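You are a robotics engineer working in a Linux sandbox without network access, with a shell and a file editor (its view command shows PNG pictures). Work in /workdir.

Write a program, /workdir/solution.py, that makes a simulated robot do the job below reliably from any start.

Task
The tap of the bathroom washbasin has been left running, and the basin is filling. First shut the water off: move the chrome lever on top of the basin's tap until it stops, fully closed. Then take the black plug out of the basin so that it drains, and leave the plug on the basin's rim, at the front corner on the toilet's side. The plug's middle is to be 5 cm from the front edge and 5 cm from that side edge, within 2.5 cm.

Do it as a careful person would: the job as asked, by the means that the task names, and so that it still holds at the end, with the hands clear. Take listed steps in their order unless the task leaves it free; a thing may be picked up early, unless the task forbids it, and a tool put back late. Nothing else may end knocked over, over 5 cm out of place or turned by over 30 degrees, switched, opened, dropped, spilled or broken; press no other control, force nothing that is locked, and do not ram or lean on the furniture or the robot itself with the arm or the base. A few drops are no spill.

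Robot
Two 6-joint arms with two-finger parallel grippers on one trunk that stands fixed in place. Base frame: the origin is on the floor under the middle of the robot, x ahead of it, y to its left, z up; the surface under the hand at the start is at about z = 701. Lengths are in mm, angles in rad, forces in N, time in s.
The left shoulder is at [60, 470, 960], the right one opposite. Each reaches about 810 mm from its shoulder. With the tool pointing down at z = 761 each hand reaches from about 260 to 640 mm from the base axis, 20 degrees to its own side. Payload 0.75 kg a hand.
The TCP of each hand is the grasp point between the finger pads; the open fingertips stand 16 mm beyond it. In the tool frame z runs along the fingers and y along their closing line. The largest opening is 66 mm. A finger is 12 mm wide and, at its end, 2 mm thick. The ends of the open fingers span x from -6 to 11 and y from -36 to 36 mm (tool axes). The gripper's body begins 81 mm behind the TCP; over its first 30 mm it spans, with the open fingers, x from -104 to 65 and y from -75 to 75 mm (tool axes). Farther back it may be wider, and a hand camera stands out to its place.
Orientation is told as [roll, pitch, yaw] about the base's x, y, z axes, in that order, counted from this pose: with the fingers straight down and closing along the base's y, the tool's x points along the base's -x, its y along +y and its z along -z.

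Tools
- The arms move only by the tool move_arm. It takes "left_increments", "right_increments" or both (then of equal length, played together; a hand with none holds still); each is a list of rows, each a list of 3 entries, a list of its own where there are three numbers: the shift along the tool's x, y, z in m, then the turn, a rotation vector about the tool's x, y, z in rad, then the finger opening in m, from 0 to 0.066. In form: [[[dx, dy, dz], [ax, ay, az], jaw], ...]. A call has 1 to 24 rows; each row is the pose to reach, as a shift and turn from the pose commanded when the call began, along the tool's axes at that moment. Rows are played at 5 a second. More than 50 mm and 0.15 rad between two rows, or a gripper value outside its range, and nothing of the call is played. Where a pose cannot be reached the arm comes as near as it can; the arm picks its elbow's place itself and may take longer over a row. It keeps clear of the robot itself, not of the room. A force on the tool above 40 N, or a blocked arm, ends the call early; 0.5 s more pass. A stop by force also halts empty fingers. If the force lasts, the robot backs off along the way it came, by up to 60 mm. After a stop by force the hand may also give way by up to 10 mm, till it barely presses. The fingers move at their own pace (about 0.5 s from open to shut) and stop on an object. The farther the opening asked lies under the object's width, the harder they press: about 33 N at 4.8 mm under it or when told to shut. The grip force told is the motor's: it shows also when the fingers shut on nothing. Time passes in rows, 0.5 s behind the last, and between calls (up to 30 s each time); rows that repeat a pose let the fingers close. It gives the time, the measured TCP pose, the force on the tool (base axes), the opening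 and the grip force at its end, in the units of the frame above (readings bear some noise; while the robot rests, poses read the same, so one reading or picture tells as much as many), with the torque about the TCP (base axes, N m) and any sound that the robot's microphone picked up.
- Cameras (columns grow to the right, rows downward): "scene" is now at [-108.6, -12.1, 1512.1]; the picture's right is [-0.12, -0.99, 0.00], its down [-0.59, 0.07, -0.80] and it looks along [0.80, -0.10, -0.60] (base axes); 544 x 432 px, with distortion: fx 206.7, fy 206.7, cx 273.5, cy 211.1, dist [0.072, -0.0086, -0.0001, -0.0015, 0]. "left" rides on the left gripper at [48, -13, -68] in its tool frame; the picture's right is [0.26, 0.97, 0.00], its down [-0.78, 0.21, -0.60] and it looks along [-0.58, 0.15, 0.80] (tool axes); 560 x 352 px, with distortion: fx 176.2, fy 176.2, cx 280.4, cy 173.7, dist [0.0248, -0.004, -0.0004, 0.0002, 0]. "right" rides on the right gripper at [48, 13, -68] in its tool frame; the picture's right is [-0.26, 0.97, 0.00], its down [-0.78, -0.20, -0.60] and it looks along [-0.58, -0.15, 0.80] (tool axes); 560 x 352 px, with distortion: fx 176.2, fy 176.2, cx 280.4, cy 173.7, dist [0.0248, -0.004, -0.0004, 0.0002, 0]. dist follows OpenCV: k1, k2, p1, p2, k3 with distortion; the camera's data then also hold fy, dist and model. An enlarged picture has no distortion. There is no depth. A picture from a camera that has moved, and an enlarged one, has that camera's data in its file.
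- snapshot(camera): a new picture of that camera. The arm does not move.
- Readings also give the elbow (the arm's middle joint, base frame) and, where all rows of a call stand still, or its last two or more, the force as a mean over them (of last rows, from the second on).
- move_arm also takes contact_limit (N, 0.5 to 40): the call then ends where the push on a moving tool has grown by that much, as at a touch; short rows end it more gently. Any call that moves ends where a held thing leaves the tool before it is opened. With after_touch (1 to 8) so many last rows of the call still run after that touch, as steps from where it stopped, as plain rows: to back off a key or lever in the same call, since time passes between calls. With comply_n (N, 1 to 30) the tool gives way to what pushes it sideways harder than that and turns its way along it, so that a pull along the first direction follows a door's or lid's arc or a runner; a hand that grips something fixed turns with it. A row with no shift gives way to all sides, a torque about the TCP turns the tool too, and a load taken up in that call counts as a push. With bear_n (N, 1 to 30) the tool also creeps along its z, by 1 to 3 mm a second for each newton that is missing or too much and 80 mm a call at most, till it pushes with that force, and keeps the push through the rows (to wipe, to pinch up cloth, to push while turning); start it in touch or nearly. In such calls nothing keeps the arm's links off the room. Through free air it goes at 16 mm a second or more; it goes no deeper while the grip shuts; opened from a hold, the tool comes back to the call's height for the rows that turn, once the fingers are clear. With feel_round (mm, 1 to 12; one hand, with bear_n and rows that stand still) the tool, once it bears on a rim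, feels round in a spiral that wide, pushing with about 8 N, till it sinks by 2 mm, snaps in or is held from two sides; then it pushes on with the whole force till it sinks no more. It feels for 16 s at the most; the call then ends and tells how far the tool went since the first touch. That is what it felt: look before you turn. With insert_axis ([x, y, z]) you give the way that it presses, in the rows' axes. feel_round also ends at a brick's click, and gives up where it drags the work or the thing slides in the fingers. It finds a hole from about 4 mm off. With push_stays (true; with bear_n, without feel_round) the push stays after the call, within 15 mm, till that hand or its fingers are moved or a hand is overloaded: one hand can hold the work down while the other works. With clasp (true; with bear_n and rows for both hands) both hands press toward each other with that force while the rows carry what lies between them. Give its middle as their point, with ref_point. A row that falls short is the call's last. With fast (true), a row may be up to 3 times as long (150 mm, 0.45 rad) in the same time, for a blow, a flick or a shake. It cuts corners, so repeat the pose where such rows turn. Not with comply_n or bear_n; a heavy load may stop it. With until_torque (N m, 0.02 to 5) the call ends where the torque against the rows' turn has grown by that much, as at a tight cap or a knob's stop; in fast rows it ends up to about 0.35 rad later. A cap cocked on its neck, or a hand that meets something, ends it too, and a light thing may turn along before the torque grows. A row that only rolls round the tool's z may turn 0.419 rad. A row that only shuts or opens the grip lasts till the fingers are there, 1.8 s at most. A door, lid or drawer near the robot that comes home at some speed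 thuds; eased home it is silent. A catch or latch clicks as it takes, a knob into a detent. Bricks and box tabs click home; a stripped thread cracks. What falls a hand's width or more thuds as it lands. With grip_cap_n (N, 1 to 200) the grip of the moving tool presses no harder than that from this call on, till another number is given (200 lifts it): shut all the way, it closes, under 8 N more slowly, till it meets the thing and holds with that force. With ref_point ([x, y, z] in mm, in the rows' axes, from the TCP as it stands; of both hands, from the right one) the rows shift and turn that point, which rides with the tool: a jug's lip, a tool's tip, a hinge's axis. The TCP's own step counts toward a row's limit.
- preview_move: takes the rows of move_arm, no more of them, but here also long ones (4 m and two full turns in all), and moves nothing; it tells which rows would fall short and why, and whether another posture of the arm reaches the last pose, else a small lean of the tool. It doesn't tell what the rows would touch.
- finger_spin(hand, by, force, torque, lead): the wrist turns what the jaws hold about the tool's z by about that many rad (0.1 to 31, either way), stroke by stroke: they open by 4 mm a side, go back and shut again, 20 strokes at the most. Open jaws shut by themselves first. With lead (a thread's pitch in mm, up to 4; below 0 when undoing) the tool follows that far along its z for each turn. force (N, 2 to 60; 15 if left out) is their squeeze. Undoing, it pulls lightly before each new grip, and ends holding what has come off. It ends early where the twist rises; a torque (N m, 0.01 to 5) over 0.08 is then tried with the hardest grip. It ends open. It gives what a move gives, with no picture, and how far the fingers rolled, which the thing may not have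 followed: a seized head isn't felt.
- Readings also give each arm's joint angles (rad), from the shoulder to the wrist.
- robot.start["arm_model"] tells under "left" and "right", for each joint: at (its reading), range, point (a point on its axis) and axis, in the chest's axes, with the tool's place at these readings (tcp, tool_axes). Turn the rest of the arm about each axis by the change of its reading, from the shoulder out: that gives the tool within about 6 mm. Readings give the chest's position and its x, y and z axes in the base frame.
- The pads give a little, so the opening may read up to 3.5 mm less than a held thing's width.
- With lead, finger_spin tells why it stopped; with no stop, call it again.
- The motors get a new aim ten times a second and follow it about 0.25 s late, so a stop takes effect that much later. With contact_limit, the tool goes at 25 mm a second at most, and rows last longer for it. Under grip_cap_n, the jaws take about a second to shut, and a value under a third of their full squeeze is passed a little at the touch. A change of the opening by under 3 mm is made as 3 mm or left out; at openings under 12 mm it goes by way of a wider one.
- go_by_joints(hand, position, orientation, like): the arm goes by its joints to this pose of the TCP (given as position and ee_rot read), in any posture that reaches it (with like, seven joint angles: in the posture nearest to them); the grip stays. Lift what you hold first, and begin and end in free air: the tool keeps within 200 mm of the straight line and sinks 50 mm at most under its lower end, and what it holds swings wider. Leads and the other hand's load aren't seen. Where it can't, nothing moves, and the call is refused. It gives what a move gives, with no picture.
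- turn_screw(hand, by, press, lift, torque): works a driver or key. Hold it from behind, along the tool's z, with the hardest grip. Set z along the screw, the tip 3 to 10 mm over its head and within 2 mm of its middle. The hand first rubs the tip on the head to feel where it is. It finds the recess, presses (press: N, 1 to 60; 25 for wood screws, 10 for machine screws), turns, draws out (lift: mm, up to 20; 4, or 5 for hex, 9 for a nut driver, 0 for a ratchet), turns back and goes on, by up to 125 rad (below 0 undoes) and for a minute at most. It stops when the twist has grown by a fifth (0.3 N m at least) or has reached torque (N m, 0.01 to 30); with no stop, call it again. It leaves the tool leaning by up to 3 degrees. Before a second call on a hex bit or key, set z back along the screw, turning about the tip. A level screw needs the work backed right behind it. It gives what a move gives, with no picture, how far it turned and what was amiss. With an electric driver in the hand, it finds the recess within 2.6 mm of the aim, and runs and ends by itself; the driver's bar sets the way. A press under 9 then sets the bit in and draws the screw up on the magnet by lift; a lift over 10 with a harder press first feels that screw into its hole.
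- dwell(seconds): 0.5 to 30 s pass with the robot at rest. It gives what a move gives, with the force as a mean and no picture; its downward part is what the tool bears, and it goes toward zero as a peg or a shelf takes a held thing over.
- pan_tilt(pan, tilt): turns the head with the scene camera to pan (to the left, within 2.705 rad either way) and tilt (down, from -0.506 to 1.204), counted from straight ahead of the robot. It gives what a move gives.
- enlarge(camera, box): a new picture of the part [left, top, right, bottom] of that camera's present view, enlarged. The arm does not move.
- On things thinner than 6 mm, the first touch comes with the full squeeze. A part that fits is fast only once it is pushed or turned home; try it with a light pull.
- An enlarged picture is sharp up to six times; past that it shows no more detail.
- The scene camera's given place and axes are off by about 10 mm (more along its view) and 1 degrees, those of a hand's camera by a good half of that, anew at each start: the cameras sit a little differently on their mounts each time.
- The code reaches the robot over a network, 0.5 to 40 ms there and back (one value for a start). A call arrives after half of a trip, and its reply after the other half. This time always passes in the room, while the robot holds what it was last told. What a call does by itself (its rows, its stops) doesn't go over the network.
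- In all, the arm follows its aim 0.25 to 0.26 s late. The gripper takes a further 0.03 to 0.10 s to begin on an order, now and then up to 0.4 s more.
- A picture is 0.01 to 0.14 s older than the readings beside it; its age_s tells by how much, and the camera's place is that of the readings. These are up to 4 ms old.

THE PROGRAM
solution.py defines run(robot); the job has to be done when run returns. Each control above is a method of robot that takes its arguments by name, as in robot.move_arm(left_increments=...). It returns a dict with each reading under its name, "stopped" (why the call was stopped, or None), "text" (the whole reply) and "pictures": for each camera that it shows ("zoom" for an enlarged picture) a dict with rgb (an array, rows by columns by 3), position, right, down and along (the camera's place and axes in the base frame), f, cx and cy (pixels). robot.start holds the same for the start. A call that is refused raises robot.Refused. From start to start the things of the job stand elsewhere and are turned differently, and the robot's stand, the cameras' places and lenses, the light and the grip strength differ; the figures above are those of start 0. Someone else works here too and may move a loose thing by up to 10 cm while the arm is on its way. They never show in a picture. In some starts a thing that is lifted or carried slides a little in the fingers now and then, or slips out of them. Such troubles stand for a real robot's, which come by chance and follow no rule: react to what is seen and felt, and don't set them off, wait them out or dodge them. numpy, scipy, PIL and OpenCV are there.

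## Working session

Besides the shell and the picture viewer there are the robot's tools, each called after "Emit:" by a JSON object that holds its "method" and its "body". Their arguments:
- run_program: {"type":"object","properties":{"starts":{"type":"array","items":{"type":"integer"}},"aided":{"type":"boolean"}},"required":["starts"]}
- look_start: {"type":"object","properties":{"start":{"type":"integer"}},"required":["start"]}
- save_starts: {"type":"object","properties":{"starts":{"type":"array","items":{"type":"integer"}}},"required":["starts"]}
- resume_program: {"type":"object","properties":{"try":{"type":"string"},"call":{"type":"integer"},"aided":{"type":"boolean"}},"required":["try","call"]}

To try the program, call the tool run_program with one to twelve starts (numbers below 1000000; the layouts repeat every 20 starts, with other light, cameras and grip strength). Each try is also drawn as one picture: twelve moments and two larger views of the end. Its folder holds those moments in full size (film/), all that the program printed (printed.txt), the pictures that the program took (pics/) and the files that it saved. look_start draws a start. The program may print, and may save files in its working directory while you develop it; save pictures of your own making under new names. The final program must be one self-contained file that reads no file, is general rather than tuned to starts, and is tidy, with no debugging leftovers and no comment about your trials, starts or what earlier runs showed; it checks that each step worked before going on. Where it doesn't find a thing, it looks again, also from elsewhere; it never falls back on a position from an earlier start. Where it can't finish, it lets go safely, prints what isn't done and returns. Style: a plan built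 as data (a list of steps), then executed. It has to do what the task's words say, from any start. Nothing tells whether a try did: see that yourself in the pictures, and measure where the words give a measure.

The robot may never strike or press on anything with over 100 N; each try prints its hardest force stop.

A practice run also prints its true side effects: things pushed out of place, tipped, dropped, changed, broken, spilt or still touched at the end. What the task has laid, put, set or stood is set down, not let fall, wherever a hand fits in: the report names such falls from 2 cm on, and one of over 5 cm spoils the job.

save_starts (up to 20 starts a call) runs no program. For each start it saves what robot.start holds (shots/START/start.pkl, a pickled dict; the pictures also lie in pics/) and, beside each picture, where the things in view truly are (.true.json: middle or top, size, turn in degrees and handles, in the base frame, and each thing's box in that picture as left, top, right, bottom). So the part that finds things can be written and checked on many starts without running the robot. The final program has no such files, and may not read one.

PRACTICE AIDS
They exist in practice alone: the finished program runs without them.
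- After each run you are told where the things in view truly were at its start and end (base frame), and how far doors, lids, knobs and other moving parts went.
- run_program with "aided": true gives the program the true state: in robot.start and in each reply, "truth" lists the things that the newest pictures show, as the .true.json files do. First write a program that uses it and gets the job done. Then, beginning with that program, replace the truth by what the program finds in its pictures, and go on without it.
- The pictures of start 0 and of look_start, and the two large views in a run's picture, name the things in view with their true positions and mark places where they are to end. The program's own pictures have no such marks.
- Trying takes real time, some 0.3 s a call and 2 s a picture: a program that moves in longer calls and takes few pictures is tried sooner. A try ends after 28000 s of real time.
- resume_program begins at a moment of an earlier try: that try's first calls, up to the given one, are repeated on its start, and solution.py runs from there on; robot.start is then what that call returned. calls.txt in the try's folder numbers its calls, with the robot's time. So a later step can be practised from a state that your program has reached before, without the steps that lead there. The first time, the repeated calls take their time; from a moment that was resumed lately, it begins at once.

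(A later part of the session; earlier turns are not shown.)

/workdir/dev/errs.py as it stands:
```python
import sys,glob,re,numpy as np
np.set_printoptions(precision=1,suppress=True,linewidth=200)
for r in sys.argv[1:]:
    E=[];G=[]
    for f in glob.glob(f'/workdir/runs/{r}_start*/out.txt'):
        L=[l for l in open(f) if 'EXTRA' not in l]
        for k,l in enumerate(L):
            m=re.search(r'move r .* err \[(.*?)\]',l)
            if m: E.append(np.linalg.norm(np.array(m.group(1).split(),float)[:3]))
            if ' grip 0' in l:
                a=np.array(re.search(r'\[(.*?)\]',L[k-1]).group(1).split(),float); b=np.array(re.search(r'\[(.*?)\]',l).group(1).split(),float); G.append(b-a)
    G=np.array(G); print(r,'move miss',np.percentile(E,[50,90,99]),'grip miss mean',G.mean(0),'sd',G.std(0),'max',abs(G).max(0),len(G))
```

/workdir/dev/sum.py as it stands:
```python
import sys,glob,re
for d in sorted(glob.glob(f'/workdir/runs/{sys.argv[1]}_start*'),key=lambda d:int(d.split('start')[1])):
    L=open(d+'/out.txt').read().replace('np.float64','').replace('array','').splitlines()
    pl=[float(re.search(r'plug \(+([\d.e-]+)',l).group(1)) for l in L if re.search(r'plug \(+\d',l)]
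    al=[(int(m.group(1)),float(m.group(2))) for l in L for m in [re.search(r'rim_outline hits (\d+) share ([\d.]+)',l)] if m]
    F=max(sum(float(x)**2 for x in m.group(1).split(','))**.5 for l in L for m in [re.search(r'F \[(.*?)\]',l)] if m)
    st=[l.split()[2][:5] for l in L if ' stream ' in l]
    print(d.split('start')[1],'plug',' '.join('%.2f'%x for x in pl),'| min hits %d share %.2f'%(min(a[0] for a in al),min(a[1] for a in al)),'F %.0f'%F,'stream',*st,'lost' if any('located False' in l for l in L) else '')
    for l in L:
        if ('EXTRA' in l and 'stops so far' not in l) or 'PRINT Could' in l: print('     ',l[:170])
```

Emit:
{"method": "run_program", "body": {"starts": [36,37,38,39,40,41,42,43,44,45,46,47], "aided": true}}

```text
start 36: the program ran to its end; ended at 61 s after 46 calls; force stops 0; side effects: none; picture: runs/014_start36/film.png
truly, at the start (base frame, mm): bathroom basin lever middle [628.0, -180.0, 991.0], turned to 20.0 degrees (shut 0.0, open 22.0); plug middle [471.0, -180.0, 714.0], turned 0.0 degrees; vanity unit middle [497.0, -180.0, 420.0], turned -90.0 degrees
truly, at the end (base frame, mm): bathroom basin lever middle [623.0, -180.0, 986.0], turned to -0.0 degrees (shut 0.0, open 22.0); plug middle [323.0, 73.0, 853.0], turned -16.0 degrees; vanity unit middle [497.0, -180.0, 420.0], turned -90.0 degrees
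truly, parts that move: bathroom basin lever turns from 0 (shut) to 22 (open) degrees: 20 at the start, -0 to 20 on the way, -0 at the end; left vanity unit door turns from 0 (shut) to 108 (open) degrees: 0 at the start, 0 to 0 on the way, 0 at the end; right vanity unit door turns from 0 (shut) to 108 (open) degrees: 0 at the start, 0 to 0 on the way, 0 at the end
Done: the water is off, the basin has drained and the plug is on the rim.

start 37: the program ran to its end; ended at 59 s after 44 calls; force stops 0; side effects: none; picture: runs/014_start37/film.png
truly, at the start (base frame, mm): bathroom basin lever middle [628.0, -230.0, 991.0], turned to 20.0 degrees (shut 0.0, open 22.0); plug middle [471.0, -230.0, 714.0], turned 0.0 degrees; vanity unit middle [497.0, -230.0, 420.0], turned -90.0 degrees; medicine cabinet right door middle [529.0, 413.0, 1524.0], turned to 0.0 degrees (shut 0.0, open 105.0)
truly, at the end (base frame, mm): bathroom basin lever middle [623.0, -230.0, 986.0], turned to -0.0 degrees (shut 0.0, open 22.0); plug middle [323.0, 25.0, 853.0], turned -14.0 degrees; vanity unit middle [497.0, -230.0, 420.0], turned -90.0 degrees; medicine cabinet right door middle [529.0, 413.0, 1524.0], turned to 0.0 degrees (shut 0.0, open 105.0)
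truly, parts that move: bathroom basin lever turns from 0 (shut) to 22 (open) degrees: 20 at the start, -0 to 20 on the way, -0 at the end; medicine cabinet right door turns from 0 (shut) to 105 (open) degrees: 0 at the start, 0 to 0 on the way, 0 at the end; left vanity unit door turns from 0 (shut) to 108 (open) degrees: 0 at the start, 0 to 0 on the way, 0 at the end; right vanity unit door turns from 0 (shut) to 108 (open) degrees: 0 at the start, 0 to 0 on the way, 0 at the end
Done: the water is off, the basin has drained and the plug is on the rim.

start 38: the program ran to its end; ended at 71 s after 51 calls; force stops 0; side effects: none; picture: runs/014_start38/film.png
truly, at the start (base frame, mm): bathroom basin lever middle [578.0, -180.0, 991.0], turned to 20.0 degrees (shut 0.0, open 22.0); plug middle [439.0, -188.0, 714.0], turned 84.0 degrees; vanity unit middle [447.0, -180.0, 420.0], turned -90.0 degrees
truly, at the end (base frame, mm): bathroom basin lever middle [573.0, -180.0, 986.0], turned to -0.0 degrees (shut 0.0, open 22.0); plug middle [276.0, 75.0, 853.0], turned 85.0 degrees; vanity unit middle [447.0, -180.0, 420.0], turned -90.0 degrees; medicine cabinet right door middle [479.0, 463.0, 1524.0], turned to 0.0 degrees (shut 0.0, open 105.0)
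truly, parts that move: bathroom basin lever turns from 0 (shut) to 22 (open) degrees: 20 at the start, -0 to 20 on the way, -0 at the end; medicine cabinet right door turns from 0 (shut) to 105 (open) degrees: 0 at the start, 0 to 0 on the way, 0 at the end; right vanity unit door turns from 0 (shut) to 108 (open) degrees: 0 at the start, 0 to 0 on the way, 0 at the end; left vanity unit door turns from 0 (shut) to 108 (open) degrees: 0 at the start, 0 to 0 on the way, 0 at the end
Could not take the plug out: the plug is no longer where it was.
Done: the water is off, the basin has drained and the plug is on the rim.

start 39: the program ran to its end; ended at 59 s after 43 calls; force stops 0; side effects: none; picture: runs/014_start39/film.png
truly, at the start (base frame, mm): bathroom basin lever middle [578.0, -180.0, 991.0], turned to 20.0 degrees (shut 0.0, open 22.0); plug middle [421.0, -180.0, 714.0], turned 0.0 degrees; vanity unit middle [447.0, -180.0, 420.0], turned -90.0 degrees
truly, at the end (base frame, mm): bathroom basin lever middle [573.0, -180.0, 986.0], turned to -0.0 degrees (shut 0.0, open 22.0); plug middle [275.0, 76.0, 853.0], turned -20.0 degrees; vanity unit middle [447.0, -180.0, 420.0], turned -90.0 degrees; medicine cabinet right door middle [479.0, 463.0, 1524.0], turned to 0.0 degrees (shut 0.0, open 105.0)
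truly, parts that move: bathroom basin lever turns from 0 (shut) to 22 (open) degrees: 20 at the start, -0 to 20 on the way, -0 at the end; medicine cabinet right door turns from 0 (shut) to 105 (open) degrees: 0 at the start, 0 to 0 on the way, 0 at the end; left vanity unit door turns from 0 (shut) to 108 (open) degrees: 0 at the start, 0 to 0 on the way, 0 at the end; right vanity unit door turns from 0 (shut) to 108 (open) degrees: 0 at the start, 0 to 0 on the way, 0 at the end
Done: the water is off, the basin has drained and the plug is on the rim.

start 40: the program ran to its end; ended at 57 s after 42 calls; force stops 0; side effects: none; picture: runs/014_start40/film.png
truly, at the start (base frame, mm): bathroom basin lever middle [628.0, -180.0, 991.0], turned to 20.0 degrees (shut 0.0, open 22.0); plug middle [475.0, -183.0, 714.0], turned 92.0 degrees; vanity unit middle [497.0, -180.0, 420.0], turned -90.0 degrees
truly, at the end (base frame, mm): bathroom basin lever middle [623.0, -180.0, 986.0], turned to -0.0 degrees (shut 0.0, open 22.0); plug middle [324.0, 73.0, 853.0], turned 75.0 degrees; vanity unit middle [497.0, -180.0, 420.0], turned -90.0 degrees
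truly, parts that move: bathroom basin lever turns from 0 (shut) to 22 (open) degrees: 20 at the start, -0 to 20 on the way, -0 at the end; right vanity unit door turns from 0 (shut) to 108 (open) degrees: 0 at the start, 0 to 0 on the way, 0 at the end; left vanity unit door turns from 0 (shut) to 108 (open) degrees: 0 at the start, 0 to 0 on the way, 0 at the end
Done: the water is off, the basin has drained and the plug is on the rim.

start 41: the program ran to its end; ended at 58 s after 43 calls; force stops 0; side effects: none; picture: runs/014_start41/film.png
truly, at the start (base frame, mm): bathroom basin lever middle [578.0, -180.0, 991.0], turned to 20.0 degrees (shut 0.0, open 22.0); plug middle [435.0, -176.0, 714.0], turned -88.0 degrees; vanity unit middle [447.0, -180.0, 420.0], turned -90.0 degrees; medicine cabinet right door middle [479.0, 463.0, 1524.0], turned to 0.0 degrees (shut 0.0, open 105.0)
truly, at the end (base frame, mm): bathroom basin lever middle [573.0, -180.0, 986.0], turned to -0.0 degrees (shut 0.0, open 22.0); plug middle [276.0, 74.0, 853.0], turned -92.0 degrees; vanity unit middle [447.0, -180.0, 420.0], turned -90.0 degrees; medicine cabinet right door middle [479.0, 463.0, 1524.0], turned to 0.0 degrees (shut 0.0, open 105.0)
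truly, parts that move: bathroom basin lever turns from 0 (shut) to 22 (open) degrees: 20 at the start, -0 to 20 on the way, -0 at the end; medicine cabinet right door turns from 0 (shut) to 105 (open) degrees: 0 at the start, 0 to 0 on the way, 0 at the end; left vanity unit door turns from 0 (shut) to 108 (open) degrees: 0 at the start, 0 to 0 on the way, 0 at the end; right vanity unit door turns from 0 (shut) to 108 (open) degrees: 0 at the start, 0 to 0 on the way, 0 at the end
Done: the water is off, the basin has drained and the plug is on the rim.

start 42: the program ran to its end; ended at 79 s after 59 calls; force stops 0; side effects: none; picture: runs/014_start42/film.png
truly, at the start (base frame, mm): bathroom basin lever middle [628.0, -230.0, 991.0], turned to 20.0 degrees (shut 0.0, open 22.0); plug middle [486.0, -242.0, 714.0], turned 89.0 degrees; vanity unit middle [497.0, -230.0, 420.0], turned -90.0 degrees; medicine cabinet right door middle [529.0, 413.0, 1524.0], turned to 0.0 degrees (shut 0.0, open 105.0)
truly, at the end (base frame, mm): bathroom basin lever middle [623.0, -230.0, 986.0], turned to -0.0 degrees (shut 0.0, open 22.0); plug middle [325.0, 26.0, 853.0], turned 75.0 degrees; vanity unit middle [497.0, -230.0, 420.0], turned -90.0 degrees; medicine cabinet right door middle [529.0, 413.0, 1524.0], turned to 0.0 degrees (shut 0.0, open 105.0)
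truly, parts that move: bathroom basin lever turns from 0 (shut) to 22 (open) degrees: 20 at the start, -0 to 20 on the way, -0 at the end; medicine cabinet right door turns from 0 (shut) to 105 (open) degrees: 0 at the start, 0 to 0 on the way, 0 at the end; right vanity unit door turns from 0 (shut) to 108 (open) degrees: 0 at the start, 0 to 0 on the way, 0 at the end; left vanity unit door turns from 0 (shut) to 108 (open) degrees: 0 at the start, 0 to 0 on the way, 0 at the end
Could not take the plug out: the fingers did not close on the plug's knob.
Done: the water is off, the basin has drained and the plug is on the rim.

start 43: the program ran to its end; ended at 95 s after 70 calls; force stops 0; side effects: none; picture: runs/014_start43/film.png
truly, at the start (base frame, mm): bathroom basin lever middle [628.0, -230.0, 991.0], turned to 20.0 degrees (shut 0.0, open 22.0); plug middle [486.0, -243.0, 714.0], turned -91.0 degrees; vanity unit middle [497.0, -230.0, 420.0], turned -90.0 degrees; medicine cabinet right door middle [529.0, 413.0, 1524.0], turned to 0.0 degrees (shut 0.0, open 105.0)
truly, at the end (base frame, mm): bathroom basin lever middle [623.0, -230.0, 986.0], turned to -0.0 degrees (shut 0.0, open 22.0); plug middle [326.0, 29.0, 853.0], turned -106.0 degrees; vanity unit middle [497.0, -230.0, 420.0], turned -90.0 degrees; medicine cabinet right door middle [529.0, 413.0, 1524.0], turned to 0.0 degrees (shut 0.0, open 105.0)
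truly, parts that move: bathroom basin lever turns from 0 (shut) to 22 (open) degrees: 20 at the start, -0 to 20 on the way, -0 at the end; medicine cabinet right door turns from 0 (shut) to 105 (open) degrees: 0 at the start, 0 to 0 on the way, 0 at the end; right vanity unit door turns from 0 (shut) to 108 (open) degrees: 0 at the start, 0 to 0 on the way, 0 at the end; left vanity unit door turns from 0 (shut) to 108 (open) degrees: 0 at the start, 0 to 0 on the way, 0 at the end
Could not leave the plug on the rim's corner: the plug has to be taken anew for that.
Done: the water is off, the basin has drained and the plug is on the rim.

start 44: the program ran to its end; ended at 57 s after 43 calls; force stops 0; side effects: none; picture: runs/014_start44/film.png
truly, at the start (base frame, mm): bathroom basin lever middle [578.0, -180.0, 991.0], turned to 20.0 degrees (shut 0.0, open 22.0); plug middle [421.0, -180.0, 714.0], turned 0.0 degrees; vanity unit middle [447.0, -180.0, 420.0], turned -90.0 degrees
truly, at the end (base frame, mm): bathroom basin lever middle [573.0, -180.0, 986.0], turned to -0.0 degrees (shut 0.0, open 22.0); plug middle [274.0, 74.0, 853.0], turned -10.0 degrees; vanity unit middle [447.0, -180.0, 420.0], turned -90.0 degrees; medicine cabinet right door middle [479.0, 463.0, 1524.0], turned to 0.0 degrees (shut 0.0, open 105.0)
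truly, parts that move: bathroom basin lever turns from 0 (shut) to 22 (open) degrees: 20 at the start, -0 to 20 on the way, -0 at the end; medicine cabinet right door turns from 0 (shut) to 105 (open) degrees: 0 at the start, 0 to 0 on the way, 0 at the end; left vanity unit door turns from 0 (shut) to 108 (open) degrees: 0 at the start, 0 to 0 on the way, 0 at the end; right vanity unit door turns from 0 (shut) to 108 (open) degrees: 0 at the start, 0 to 0 on the way, 0 at the end
Done: the water is off, the basin has drained and the plug is on the rim.

start 45: the program ran to its end; ended at 57 s after 42 calls; force stops 0; side effects: none; picture: runs/014_start45/film.png
truly, at the start (base frame, mm): bathroom basin lever middle [578.0, -180.0, 991.0], turned to 20.0 degrees (shut 0.0, open 22.0); plug middle [407.0, -184.0, 714.0], turned 90.0 degrees; vanity unit middle [447.0, -180.0, 420.0], turned -90.0 degrees; medicine cabinet right door middle [479.0, 463.0, 1524.0], turned to 0.0 degrees (shut 0.0, open 105.0)
truly, at the end (base frame, mm): bathroom basin lever middle [573.0, -180.0, 986.0], turned to -0.0 degrees (shut 0.0, open 22.0); plug middle [276.0, 74.0, 853.0], turned 89.0 degrees; vanity unit middle [447.0, -180.0, 420.0], turned -90.0 degrees; medicine cabinet right door middle [479.0, 463.0, 1524.0], turned to 0.0 degrees (shut 0.0, open 105.0)
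truly, parts that move: bathroom basin lever turns from 0 (shut) to 22 (open) degrees: 20 at the start, -0 to 20 on the way, -0 at the end; medicine cabinet right door turns from 0 (shut) to 105 (open) degrees: 0 at the start, 0 to 0 on the way, 0 at the end; left vanity unit door turns from 0 (shut) to 108 (open) degrees: 0 at the start, 0 to 0 on the way, 0 at the end; right vanity unit door turns from 0 (shut) to 108 (open) degrees: 0 at the start, 0 to 0 on the way, 0 at the end
Done: the water is off, the basin has drained and the plug is on the rim.

start 46: the program ran to its end; ended at 56 s after 42 calls; force stops 0; side effects: none; picture: runs/014_start46/film.png
truly, at the start (base frame, mm): bathroom basin lever middle [578.0, -230.0, 991.0], turned to 20.0 degrees (shut 0.0, open 22.0); plug middle [421.0, -230.0, 714.0], turned 0.0 degrees; vanity unit middle [447.0, -230.0, 420.0], turned -90.0 degrees; medicine cabinet right door middle [479.0, 413.0, 1524.0], turned to 0.0 degrees (shut 0.0, open 105.0)
truly, at the end (base frame, mm): bathroom basin lever middle [573.0, -230.0, 986.0], turned to -0.0 degrees (shut 0.0, open 22.0); plug middle [275.0, 25.0, 853.0], turned -14.0 degrees; vanity unit middle [447.0, -230.0, 420.0], turned -90.0 degrees; medicine cabinet right door middle [479.0, 413.0, 1524.0], turned to 0.0 degrees (shut 0.0, open 105.0)
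truly, parts that move: bathroom basin lever turns from 0 (shut) to 22 (open) degrees: 20 at the start, -0 to 20 on the way, -0 at the end; medicine cabinet right door turns from 0 (shut) to 105 (open) degrees: 0 at the start, 0 to 0 on the way, 0 at the end; right vanity unit door turns from 0 (shut) to 108 (open) degrees: 0 at the start, 0 to 0 on the way, 0 at the end; left vanity unit door turns from 0 (shut) to 108 (open) degrees: 0 at the start, 0 to 0 on the way, 0 at the end
Done: the water is off, the basin has drained and the plug is on the rim.

start 47: the program ran to its end; ended at 68 s after 50 calls; force stops 0; side effects: none; picture: runs/014_start47/film.png
truly, at the start (base frame, mm): bathroom basin lever middle [578.0, -180.0, 991.0], turned to 20.0 degrees (shut 0.0, open 22.0); plug middle [416.0, -176.0, 714.0], turned 175.0 degrees; vanity unit middle [447.0, -180.0, 420.0], turned -90.0 degrees; medicine cabinet right door middle [479.0, 463.0, 1524.0], turned to 0.0 degrees (shut 0.0, open 105.0)
truly, at the end (base frame, mm): bathroom basin lever middle [573.0, -180.0, 986.0], turned to -0.0 degrees (shut 0.0, open 22.0); plug middle [277.0, 75.0, 853.0], turned -156.0 degrees; vanity unit middle [447.0, -180.0, 420.0], turned -90.0 degrees; medicine cabinet right door middle [479.0, 463.0, 1524.0], turned to 0.0 degrees (shut 0.0, open 105.0)
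truly, parts that move: bathroom basin lever turns from 0 (shut) to 22 (open) degrees: 20 at the start, -0 to 20 on the way, -0 at the end; medicine cabinet right door turns from 0 (shut) to 105 (open) degrees: 0 at the start, 0 to 0 on the way, 0 at the end; left vanity unit door turns from 0 (shut) to 108 (open) degrees: 0 at the start, 0 to 0 on the way, 0 at the end; right vanity unit door turns from 0 (shut) to 108 (open) degrees: 0 at the start, 0 to 0 on the way, 0 at the end
Could not take the plug out: the plug is no longer where it was.
Done: the water is off, the basin has drained and the plug is on the rim.
```

```bash
cd /workdir && python3 dev/sum.py 014 | cut -c1-150 | head -40; python3 dev/errs.py 009 013 014
```

```text
36 plug 0.91 0.80 1.00 1.00 | min hits 68 share 0.78 F 28 stream 0.010 
37 plug 0.81 0.74 1.00 1.00 | min hits 72 share 0.83 F 38 stream 0.002 
38 plug 0.94 0.22 1.00 0.80 1.00 1.00 | min hits 29 share 0.81 F 25 stream 0.013 
       26.4 PRINT Could not take the plug out: the plug is no longer where it was.
39 plug 0.92 0.75 0.99 0.99 | min hits 58 share 0.80 F 35 stream 0.003 
40 plug 0.82 0.69 1.00 1.00 | min hits 39 share 0.75 F 27 stream 0.009 
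41 plug 0.90 0.67 1.00 1.00 | min hits 36 share 0.72 F 26 stream 0.004 
42 plug 0.92 0.46 1.00 0.92 1.00 1.00 | min hits 37 share 0.77 F 37 stream 0.006 
       35.7 PRINT Could not take the plug out: the fingers did not close on the plug's knob.
43 plug 0.94 0.61 1.00 0.87 1.00 1.00 | min hits 35 share 0.77 F 30 stream 0.007 
       47.6 PRINT Could not leave the plug on the rim's corner: the plug has to be taken anew for that.
44 plug 0.87 0.65 1.00 1.00 | min hits 42 share 0.78 F 32 stream 0.003 
45 plug 0.95 0.85 0.99 0.99 | min hits 68 share 0.82 F 27 stream 0.005 
46 plug 0.90 0.67 1.00 1.00 | min hits 32 share 0.73 F 29 stream 0.001 
47 plug 0.97 0.12 1.00 0.96 1.00 1.00 | min hits 68 share 0.79 F 25 stream 0.004 
       23.5 PRINT Could not take the plug out: the plug is no longer where it was.
009 move miss [2.2 4.4 5.9] grip miss mean [-0.9  0.2  0.1] sd [1.6 1.1 1. ] max [4.4 1.9 1.8] 11
013 move miss [2.3 5.3 8.3] grip miss mean [-0.2  0.8  2.2] sd [1.1 1.3 3. ] max [3.8 3.6 9.5] 72
014 move miss [2.2 4.6 7.9] grip miss mean [ 0.7  0.4 -0.1] sd [1.2 0.8 1. ] max [3.8 1.8 1.6] 14
```

```bash
cd /workdir && wc main.py && cat main.py | sed -n 1,420p
```

```text
  840  4713 37670 main.py
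"""Shut the washbasin's tap, take the plug out and leave it on the rim's front corner.

The head camera finds the basin by its rim. From then on all work is planned in the
basin's frame: the origin is the middle of the rim's top, x points to the wall, y to the
left and z up (mm). The right hand's camera fits the same rim again before each delicate
move, which takes the errors of the arm's readings out. PLAN, at the end, lists the steps.
"""
from collections import Counter, namedtuple
from contextlib import suppress
from itertools import product

import cv2
import numpy as np
from numpy.linalg import inv, norm
from scipy.spatial.transform import Rotation

UP = np.array([0.0, 0.0, 1.0])

# The washbasin and its tap, in the basin's frame.
RIM_HEIGHT = 840.0
RIM_HALF = np.array([219.0, 300.0, 0.0])
RIM_CORNER, RIM_BEVEL, RIM_THICKNESS = 43.5, 5.0, 24.5
BOWL_MIDDLE = np.array([-41.7, 0.0, -3.8])
BOWL_HALF = np.array([147.3, 265.6])
BOWL_SQUARENESS = (4.56, 5.3)  # exponents of its outline: front half, back half
BOWL_DEPTH = 139.0
TAP_PARTS = (  # from, to, radius: column, spout, nozzle, lever
    ((144, 0, 0), (144, 0, 150), 25), ((144, 0, 100), (25, 0, 81), 16),
    ((38, 0, 75), (38, 0, 64), 11), ((144, 0, 160), (52, 0, 168), 12))
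NOZZLE = np.array([38.0, 0.0, 55.0])
LEVER_SHUT = np.array([76.0, 0.0, 179.0])  # the TCP, with the fingertips on the shut lever

# The plug, a black disc with a chrome knob; heights count from its underside.
DISC_RADIUS, KNOB_RADIUS, KNOB_HEIGHT = 24.0, 10.0, 22.5
GOAL_INSET, GOAL_TOLERANCE = 50.0, 25.0
AIM_INSET = 45.0  # a little toward the corner, where more of the disc rests on the rim

# The hand, in the tool's frame.
JAW_OPEN, JAW_ROUND_KNOB, JAW_OFF_KNOB, JAW_ON_LEVER = 66.0, 37.0, 31.0, 12.0
PAD_MIDDLE = np.array([2.5, 0.0, 3.0])
HAND_SPHERES = np.array(  # x, y, z, radius
    [(x, side * y, z, r) for side in (-1, 1) for x, y, z, r in
     ((2, 46, -30, 15), (0, 48, -60, 20), (10, 60, -90, 18), (-10, 60, -90, 18),
      (18, 25, -90, 18), (-18, 25, -90, 18))]
    + [(52, 13, -72, 17), (-55, 0, -115, 18), (-90, 0, -112, 31),
       (0, 0, -125, 30), (0, 0, -160, 35), (0, 0, -200, 40)], float)
WRIST = np.array([0.0, 0.0, -200.0])
FOREARM_SPHERE = np.array([(0.0, 0.0, 0.0, 32.0)])


class Setback(Exception):
    """A step has not worked."""


# ---------------------------------------------------------------- geometry

def frame(position=(0, 0, 0), rotation=np.eye(3)):
    pose = np.eye(4)
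    pose[:3, :3], pose[:3, 3] = rotation, position
    return pose


def turn(vector):
    return cv2.Rodrigues(np.array(vector, float))[0]


def unit(vectors):
    return vectors / np.maximum(norm(vectors, axis=-1, keepdims=True), 1e-9)


def circle(count):
    angles = np.linspace(0, 2 * np.pi, count, endpoint=False)
    return np.column_stack([np.cos(angles), np.sin(angles), np.zeros(count)])


def shifted(pose, shift):
    return frame(pose[:3, 3] + shift, pose[:3, :3])


def nudged(pose, step):
    """The pose shifted by step[:3] and turned about its own origin by step[3:]."""
    return frame(pose[:3, 3] + step[:3], turn(step[3:]) @ pose[:3, :3])


def step_between(start, end):
    spin = Rotation.from_matrix(end[:3, :3] @ start[:3, :3].T).as_rotvec()
    return np.r_[end[:3, 3] - start[:3, 3], spin]


def subdivided(poses, stride, angle):
    """The way through these poses, without the first, in steps no longer than given."""
    way = []
    for start, end in zip(poses, poses[1:]):
        step = step_between(start, end)
        count = int(max(norm(step[:3]) / stride, norm(step[3:]) / angle)) + 1
        way += [nudged(start, step * (k + 1) / count) for k in range(count)]
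    return way


def tool_pose(position, heading, lean, point=(0, 0, 0)):
    """The tool with this point of it at the position, leaning from straight down toward
    the heading (degrees). The fingers close along a level line across the heading."""
    rotation = Rotation.from_euler("yz", [180 - lean, heading], degrees=True).as_matrix()
    return frame(np.asarray(position) - rotation @ point, rotation)


def bowl_measure(offsets):
    """1 on the bowl's edge and 0 in its middle, for offsets in units of its half sizes."""
    power = np.where(offsets[..., 0] < 0, *BOWL_SQUARENESS)
    return (abs(offsets[..., 0]) ** power + abs(offsets[..., 1]) ** power) ** (1 / power)


def on_surface(points):
    """The points of the bowl or the rim that lie straight under or over these."""
    flat = np.asarray(points, float)[..., :2]
    measure = np.minimum(bowl_measure((flat - BOWL_MIDDLE[:2]) / BOWL_HALF), 1)
    return np.concatenate([flat, BOWL_DEPTH * (measure[..., None] ** 7 - 1)], axis=-1)


def clearance(poses, spheres):
    """The least gap between spheres that ride on these poses and the basin, tap or wall."""
    poses, radii = np.array(poses), spheres[:, 3]
    centres = spheres[:, :3] @ poses[:, :3, :3].transpose(0, 2, 1) + poses[:, None, :3, 3]
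    outward = unit((centres - BOWL_MIDDLE) ** 3 * np.r_[BOWL_HALF ** -4, 0] * 1e9)
    nearby = on_surface(centres + np.arange(0, 80, 4)[:, None, None, None] * outward)
    gaps = [norm(centres - nearby, axis=-1).min(axis=0) * np.sign(centres - nearby[0])[..., 2],
            RIM_HALF[0] - centres[..., 0]]
    for start, end, radius in TAP_PARTS:
        axis = np.subtract(end, start)
        share = np.clip((centres - start) @ axis / (axis @ axis), 0, 1)
        gaps.append(norm(centres - start - share[..., None] * axis, axis=-1) - radius)
    return (np.min(gaps, axis=0) - radii).min()


# ---------------------------------------------------------------- the arms

class Arm:
    """Moves one arm along straight lines, making up for the friction of its joints."""

    JOINTS = [0, 1, 3, 4, 5, 6]
    # A joint rests SAG + FRICTION * (its sense of motion) behind its aim, in rad at 400 mm reach.
    SAG = np.array([0, -13, 4, 2, -5, -2]) / 1000
    FRICTION = np.array([2.5, 17, 8, 2.5, 5, 3]) / 1000

    def __init__(self, robot, side):
        self.robot, self.side = robot, side
        model = robot.start["arm_model"][side]
        self.chest = frame(robot.start["chest position"], np.transpose(robot.start["chest axes"]))
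        self.zero, self.limits, self.points, self.axes = (
            np.array(model[key])[self.JOINTS] for key in ("at", "range", "point", "axis"))
        self.tool = frame(model["tcp"], Rotation.from_matrix(model["tool_axes"]).as_matrix().T)
        self.shoulder = (self.chest @ np.r_[self.points[1], 1])[:3]
        self.sense, self.trim, self.friction = np.zeros(6), np.zeros(6), self.FRICTION
        self.read(robot.start)
        self.aim, self.jaw = self.pose, JAW_OPEN

    def read(self, reply):
        rotation = Rotation.from_euler("xyz", reply[f"{self.side}_ee_rot"]).as_matrix()
        self.pose = frame(reply[f"{self.side}_position"], rotation * [-1, 1, -1])
        self.angles = np.array(reply[f"{self.side}_joint angles"])[self.JOINTS]
        self.width = reply[f"{self.side}_width"]

    @property
    def holding(self):
        return self.jaw == 0 and self.width > KNOB_RADIUS

    def forward(self, angles):
        """The tool's pose and its Jacobian."""
        chain, points, axes = self.chest, [], []
        for point, axis, angle in zip(self.points, self.axes, angles - self.zero):
            points.append(chain[:3, :3] @ point + chain[:3, 3])
            axes.append(chain[:3, :3] @ axis)
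            spin = turn(axis * angle)
            chain = chain @ frame(point - spin @ point, spin)
        pose = chain @ self.tool
        return pose, np.hstack([np.cross(axes, pose[:3, 3] - points), axes]).T

    def inverse(self, pose, angles, margin):
        """The joint angles near these, and a margin off their limits, that come nearest to
        the pose; and by how much they miss it."""
        weights = np.repeat([1.0, 200.0], 3)
        for _ in range(40):
            reached, jacobian = self.forward(angles)
            miss, jacobian = step_between(reached, pose) * weights, jacobian * weights[:, None]
            if norm(miss) < 0.1:
                break
            change = np.linalg.solve(jacobian.T @ jacobian + 25 * np.eye(6), jacobian.T @ miss)
            angles = angles + change * min(1, 0.3 / abs(change).max())
            angles = np.clip(angles, self.limits[:, 0] + margin, self.limits[:, 1] - margin)
        return angles, norm(miss)

    def track(self, way, margin=0.12, tolerance=0.5):
        """The joint angles at each pose of a way; None if one is out of reach."""
        track = [self.angles]
        for pose in way:
            angles, miss = self.inverse(pose, track[-1], margin)
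            if miss > tolerance:
                return None
            track.append(angles)
        return track[1:]

    def forearm(self, angles):
        """Places along the forearm at these joint angles."""
        pose, jacobian = self.forward(angles)
        return [shifted(pose @ frame(WRIST), -length * jacobian[3:, 3]) for length in range(40, 201, 40)]

    def move(self, poses, stride=30.0, free=True):
        """Go through the poses, by at most stride mm a row. Returns why it was stopped, or
        None. After a move through free air, what it missed by corrects the next moves."""
        way = subdivided([self.pose, *poses], stride, 0.11)
        track = self.track([self.pose] + way, margin=0.03, tolerance=25)
        if track is None:
            raise Setback("a pose is out of the arm's reach")
        aims = [self.aim]
        for pose, before, angles in zip(way, track, track[1:]):
            self.sense = np.where(abs(angles - before) > 0.0012, np.sign(angles - before), self.sense)
            reach = norm((pose[:3, 3] - 150 * pose[:3, 2] - self.shoulder)[:2])
            lag = (self.SAG + self.friction * self.sense) * reach / 400
            aims.append(self.forward(angles + lag + self.trim)[0])
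        stopped = self.play(subdivided(aims + aims[-1:], 48, 0.145))
        if free and not stopped:
            miss = track[-1] - self.inverse(self.pose, self.angles, 0)[0]
            self.trim = np.clip(self.trim + 0.55 * miss, -0.05, 0.05)
            self.friction = np.clip(self.friction + 0.25 * miss * self.sense, 0, 2 * self.FRICTION)
        return stopped

    def grip(self, jaw):
        self.jaw = jaw
        self.play([self.aim] * 3)

    def play(self, aims):
        for first in range(0, len(aims), 24):
            batch = aims[first:first + 24]
            steps = [step_between(np.eye(4), inv(self.aim) @ aim) for aim in batch]
            rows = [[(s[:3] / 1000).tolist(), s[3:].tolist(), self.jaw / 1000] for s in steps]
            reply = self.robot.move_arm(**{f"{self.side}_increments": rows})
            self.read(reply)
            if reply["stopped"]:
                self.aim, self.sense, self.trim = self.pose, np.zeros(6), np.zeros(6)
                return reply["stopped"]
            self.aim = batch[-1]
        return None


# ---------------------------------------------------------------- seeing

class View:
    """A picture with its camera; pose is the camera's, in the frame that is worked in."""

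    def __init__(self, picture):
        self.rgb = picture["rgb"].astype(np.float32)
        self.gray = cv2.GaussianBlur(self.rgb.mean(axis=2), (0, 0), 0.7)
        self.gray /= max(np.percentile(self.gray, 85), 1)
        self.size = np.array(self.gray.shape[::-1])
        axes = np.column_stack([picture[key] for key in ("right", "down", "along")])
        self.pose = frame(picture["position"], axes)
        self.focal = np.array([picture["f"], picture.get("fy", picture["f"])])
        self.centre = np.array([picture["cx"], picture["cy"]])
        self.dist = np.array(picture.get("dist", np.zeros(5)))
        self.black = cv2.morphologyEx(np.uint8(self.gray < 0.25), cv2.MORPH_OPEN, np.ones((3, 3)))
        self.near_black = np.float32(cv2.dilate(self.black, np.ones((7, 7))))

    def robot_mask(self):
        """The black parts that reach in from the picture's border."""
        _, labels = cv2.connectedComponents(np.pad(self.black, 1, constant_values=1))
        return cv2.dilate(np.float32(labels == labels[0, 0])[1:-1, 1:-1], np.ones((5, 5)))

    def project(self, points, pose=None):
        pose = self.pose if pose is None else pose
        x, y, z = np.moveaxis((np.asarray(points) - pose[:3, 3]) @ pose[:3, :3], -1, 0)
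        depth = np.maximum(z, 0.4 * np.hypot(x, y) + 1e-6)  # what lies behind falls outside
        x, y = x / depth, y / depth
        k1, k2, p1, p2, k3 = self.dist
        r2 = x * x + y * y
        radial = 1 + r2 * (k1 + r2 * (k2 + r2 * k3))
        bent = np.stack([x * radial + 2 * p1 * x * y + p2 * (r2 + 2 * x * x),
                         y * radial + p1 * (r2 + 2 * y * y) + 2 * p2 * x * y], axis=-1)
        return bent * self.focal + self.centre

    def box_round(self, points):
        """A box of the picture's own shape that holds the points, for an enlargement."""
        pixels = np.clip(self.project(points), 0, self.size)
        half = self.size * np.clip((np.ptp(pixels, axis=0) / self.size).max(), 1 / 6, 1) / 2
        middle = np.clip((pixels.min(axis=0) + pixels.max(axis=0)) / 2, half, self.size - half)
        return np.r_[middle - half, middle + half].round().astype(int).tolist()


def sample(image, pixels, outside=np.nan):
    grid = np.float32(pixels).reshape(len(pixels), -1, 2)
    values = cv2.remap(image, grid, None, cv2.INTER_LINEAR, borderValue=(outside,) * 3)
    return values.reshape(pixels.shape[:-1] + image.shape[2:])


# An outline is a function of the camera's place. It gives points on a thing's edges, the
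# edges' directions there, and the directions toward their lighter sides.

def rim_outline(eye):
    ring = circle(160)
    bowl = BOWL_MIDDLE + ring / bowl_measure(ring)[:, None] * np.r_[BOWL_HALF, 0]
    along = unit(np.roll(bowl, -1, axis=0) - np.roll(bowl, 1, axis=0))
    corners = (RIM_HALF - RIM_CORNER) * [(1, 1, 0), (-1, 1, 0), (-1, -1, 0), (1, -1, 0)]
    spine = np.concatenate([np.repeat(corners, 5, axis=0)]
                           + [np.linspace(corners[k], corners[k + 1], 40) for k in range(3)])
    outward = np.r_[circle(40)[1::2], np.repeat(circle(4)[1:], 40, axis=0)]
    edge = spine + RIM_CORNER * outward
    ahead = ((eye - edge) * outward).sum(axis=1, keepdims=True)
    edge += RIM_BEVEL * (unit(outward * eye[2] - UP * ahead) - outward)
    edge -= UP * np.where(ahead > 0, RIM_THICKNESS - RIM_BEVEL, RIM_BEVEL)
    return np.r_[bowl, edge], np.r_[along, np.cross(UP, outward)], np.r_[np.cross(along, UP), -outward]


def finger_outline(_eye):
    points, along, light = [], [], []
    for side in (-1, 1):
        far, near = np.array([-2.6, 33 * side, 16]), np.array([7.8, 33 * side, 16])
        for start, end, outward in ((far, far + [-3.4, 0, -20], (0, -side, 0)),
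                                    (near, near + [5.2, 5 * side, -20], (0, 0, 1)),
                                    (far, near, (0, -side, 0))):
            points += list(np.linspace(start, end, 12)[2:-2])
            along += [unit(end - start)] * 8
            light += [outward] * 8
    return np.array(points), np.array(along), np.array(light, float)


def drawn(view, pose, outline):
    """The outline in the picture: pixels, directions along and across it, and how the
    pixels move with the camera's pose."""
    points, along, light = outline(pose[:3, 3])
    pixels = view.project(points, pose)
    along = unit(view.project(points + along, pose) - pixels)
    across = along[:, ::-1] * [1, -1]
    across *= np.sign(((view.project(points + light, pose) - pixels) * across).sum(axis=1))[:, None]
    slopes = [(view.project(points, nudged(pose, step)) - pixels) / step.sum()
              for step in np.diag([0.1] * 3 + [0.001] * 3)]
    return pixels, along, across, np.stack(slopes, axis=-1)


def nearest_edges(view, pixels, along, across, reach, hidden):
    """How far across each point an edge lies, whether one does, and whether it is in view."""
    offsets = np.arange(-reach - 1, reach + 1.01, 0.25)
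    lines = pixels[:, None] + offsets[:, None] * across[:, None]
    profile = np.mean([sample(view.gray, lines + k * along[:, None]) for k in range(-2, 3)], axis=0)
    profile[sample(hidden, lines, 1) > 0] = np.nan
    slope = profile[:, 6:] - profile[:, :-6]
    rise, offsets = slope[:, 1:-1], offsets[4:-4]
    peaks = (rise > slope[:, :-2]) & (rise >= slope[:, 2:]) & (rise > 0.012)
    merit = np.sqrt(np.where(peaks, rise, 0)) * np.exp(-0.5 * (offsets / reach) ** 2)
    in_view = np.isfinite(rise[:, len(offsets) // 2])
    return offsets[merit.argmax(axis=1)], in_view & peaks.any(axis=1), in_view


Fit = namedtuple("Fit", "merit pose hits share")


def align(view, outline, shift, degrees, black=False):
    """The camera pose that lays the outline on the picture's edges, given about how far
    view.pose may be off. Unless the thing is black, black parts count as hiding it."""
    spread = np.repeat([shift, np.radians(degrees)], 3)
    hidden = view.near_black * (not black)
    pixels, _, across, slopes = drawn(view, view.pose, outline)
    inside = np.all((pixels > -20) & (pixels < view.size + 20), axis=1)
    if not inside.any():
        return Fit(0, view.pose, 0, 0)
    rises = np.dstack(np.gradient(cv2.GaussianBlur(view.gray, (0, 0), 2))[::-1])
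    rises *= 1 - hidden[..., None]
    noise = np.random.default_rng(0).normal(size=(2400, 6))

    def scores(guesses):
        tried = pixels[inside] + np.tensordot(guesses * spread, slopes[inside], (1, 2))
        return np.sqrt(np.maximum((sample(rises, tried, 0) * across[inside]).sum(axis=2), 0)).sum(axis=1)

    def refined(guess):
        for reach in (10, 6, 4, 3, 2, 2):
            pixels, along, across, slopes = drawn(view, nudged(view.pose, guess * spread), outline)
            miss, found, in_view = nearest_edges(view, pixels, along, across, reach, hidden)
            rows, change = np.einsum("nij,ni->nj", slopes, across) * spread, np.zeros(6)
            for _ in range(4):
                weight = found / (reach ** 2 / 4 + 4 * (miss - rows @ change) ** 2)
                change = np.linalg.solve(rows.T @ (rows * weight[:, None]) + np.eye(6),
                                         rows.T @ (weight * miss) - guess)
            guess = guess + change
        hits = np.sum(found * np.exp(-0.5 * (miss - rows @ change) ** 2))
        return Fit(hits - guess @ guess / 2, nudged(view.pose, guess * spread),
                   hits, hits / max(in_view.sum(), 1))

    guesses = [np.zeros(6)]
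    for rough in noise[np.argsort(-scores(noise))[:6]]:
        near = rough + 0.3 * noise[:300]
        guesses.append(near[scores(near).argmax()])
    return max(map(refined, guesses), key=lambda fit: fit.merit)


def search_basin(view):
    """The basin's rough pose in the base frame, by matching its rim in a view from above."""
    cell, half = 5.0, 80
    x, y = np.meshgrid(np.arange(-100, 1200, cell), np.arange(-1000, 800, cell))
    pixels = view.project(np.dstack([x, y, np.full_like(x, RIM_HEIGHT)]))
    plan = cv2.GaussianBlur(sample(view.gray, pixels, 0), (0, 0), 1.2)
    free = cv2.erode(np.float32(sample(view.near_black, pixels, 1) == 0), np.ones((5, 5)))
    rises = np.dstack(np.gradient(plan)[::-1]) * free[..., None]
    rises /= norm(rises, axis=2, keepdims=True) + 0.01
    points, _, light = rim_outline(np.array([-600, 0, 650]))
    matches = []
    for yaw in np.radians(np.arange(-24, 25, 2)):
        spin = turn(UP * yaw)
        template = np.zeros((2 * half + 1, 2 * half + 1, 2), np.float32)
        columns, rows, _ = np.round(points @ spin.T / cell + half).astype(int).T
        template[rows, columns] = (light @ spin.T)[:, :2]
        _, score, _, (column, row) = cv2.minMaxLoc(cv2.matchTemplate(rises, template, cv2.TM_CCORR))
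        matches.append((score, frame([x[0, column + half], y[row + half, 0], RIM_HEIGHT], spin)))
    return max(matches, key=lambda match: match[0])[1]


def search_mount(view):
    """The hand camera's rough pose in the tool's frame, by where the black fingertips show."""
    points, _, light = finger_outline(None)
    shifts = np.array(list(product(np.arange(-22.0, 23, 2), repeat=3)))[:, None]
    inside, outside = (sample(view.gray, view.project(points - shifts + gap * light), 0).clip(0, 0.5)
                       for gap in (-2, 2))
    return shifted(view.pose, shifts[(outside - inside).mean(axis=1).argmax(), 0])
```

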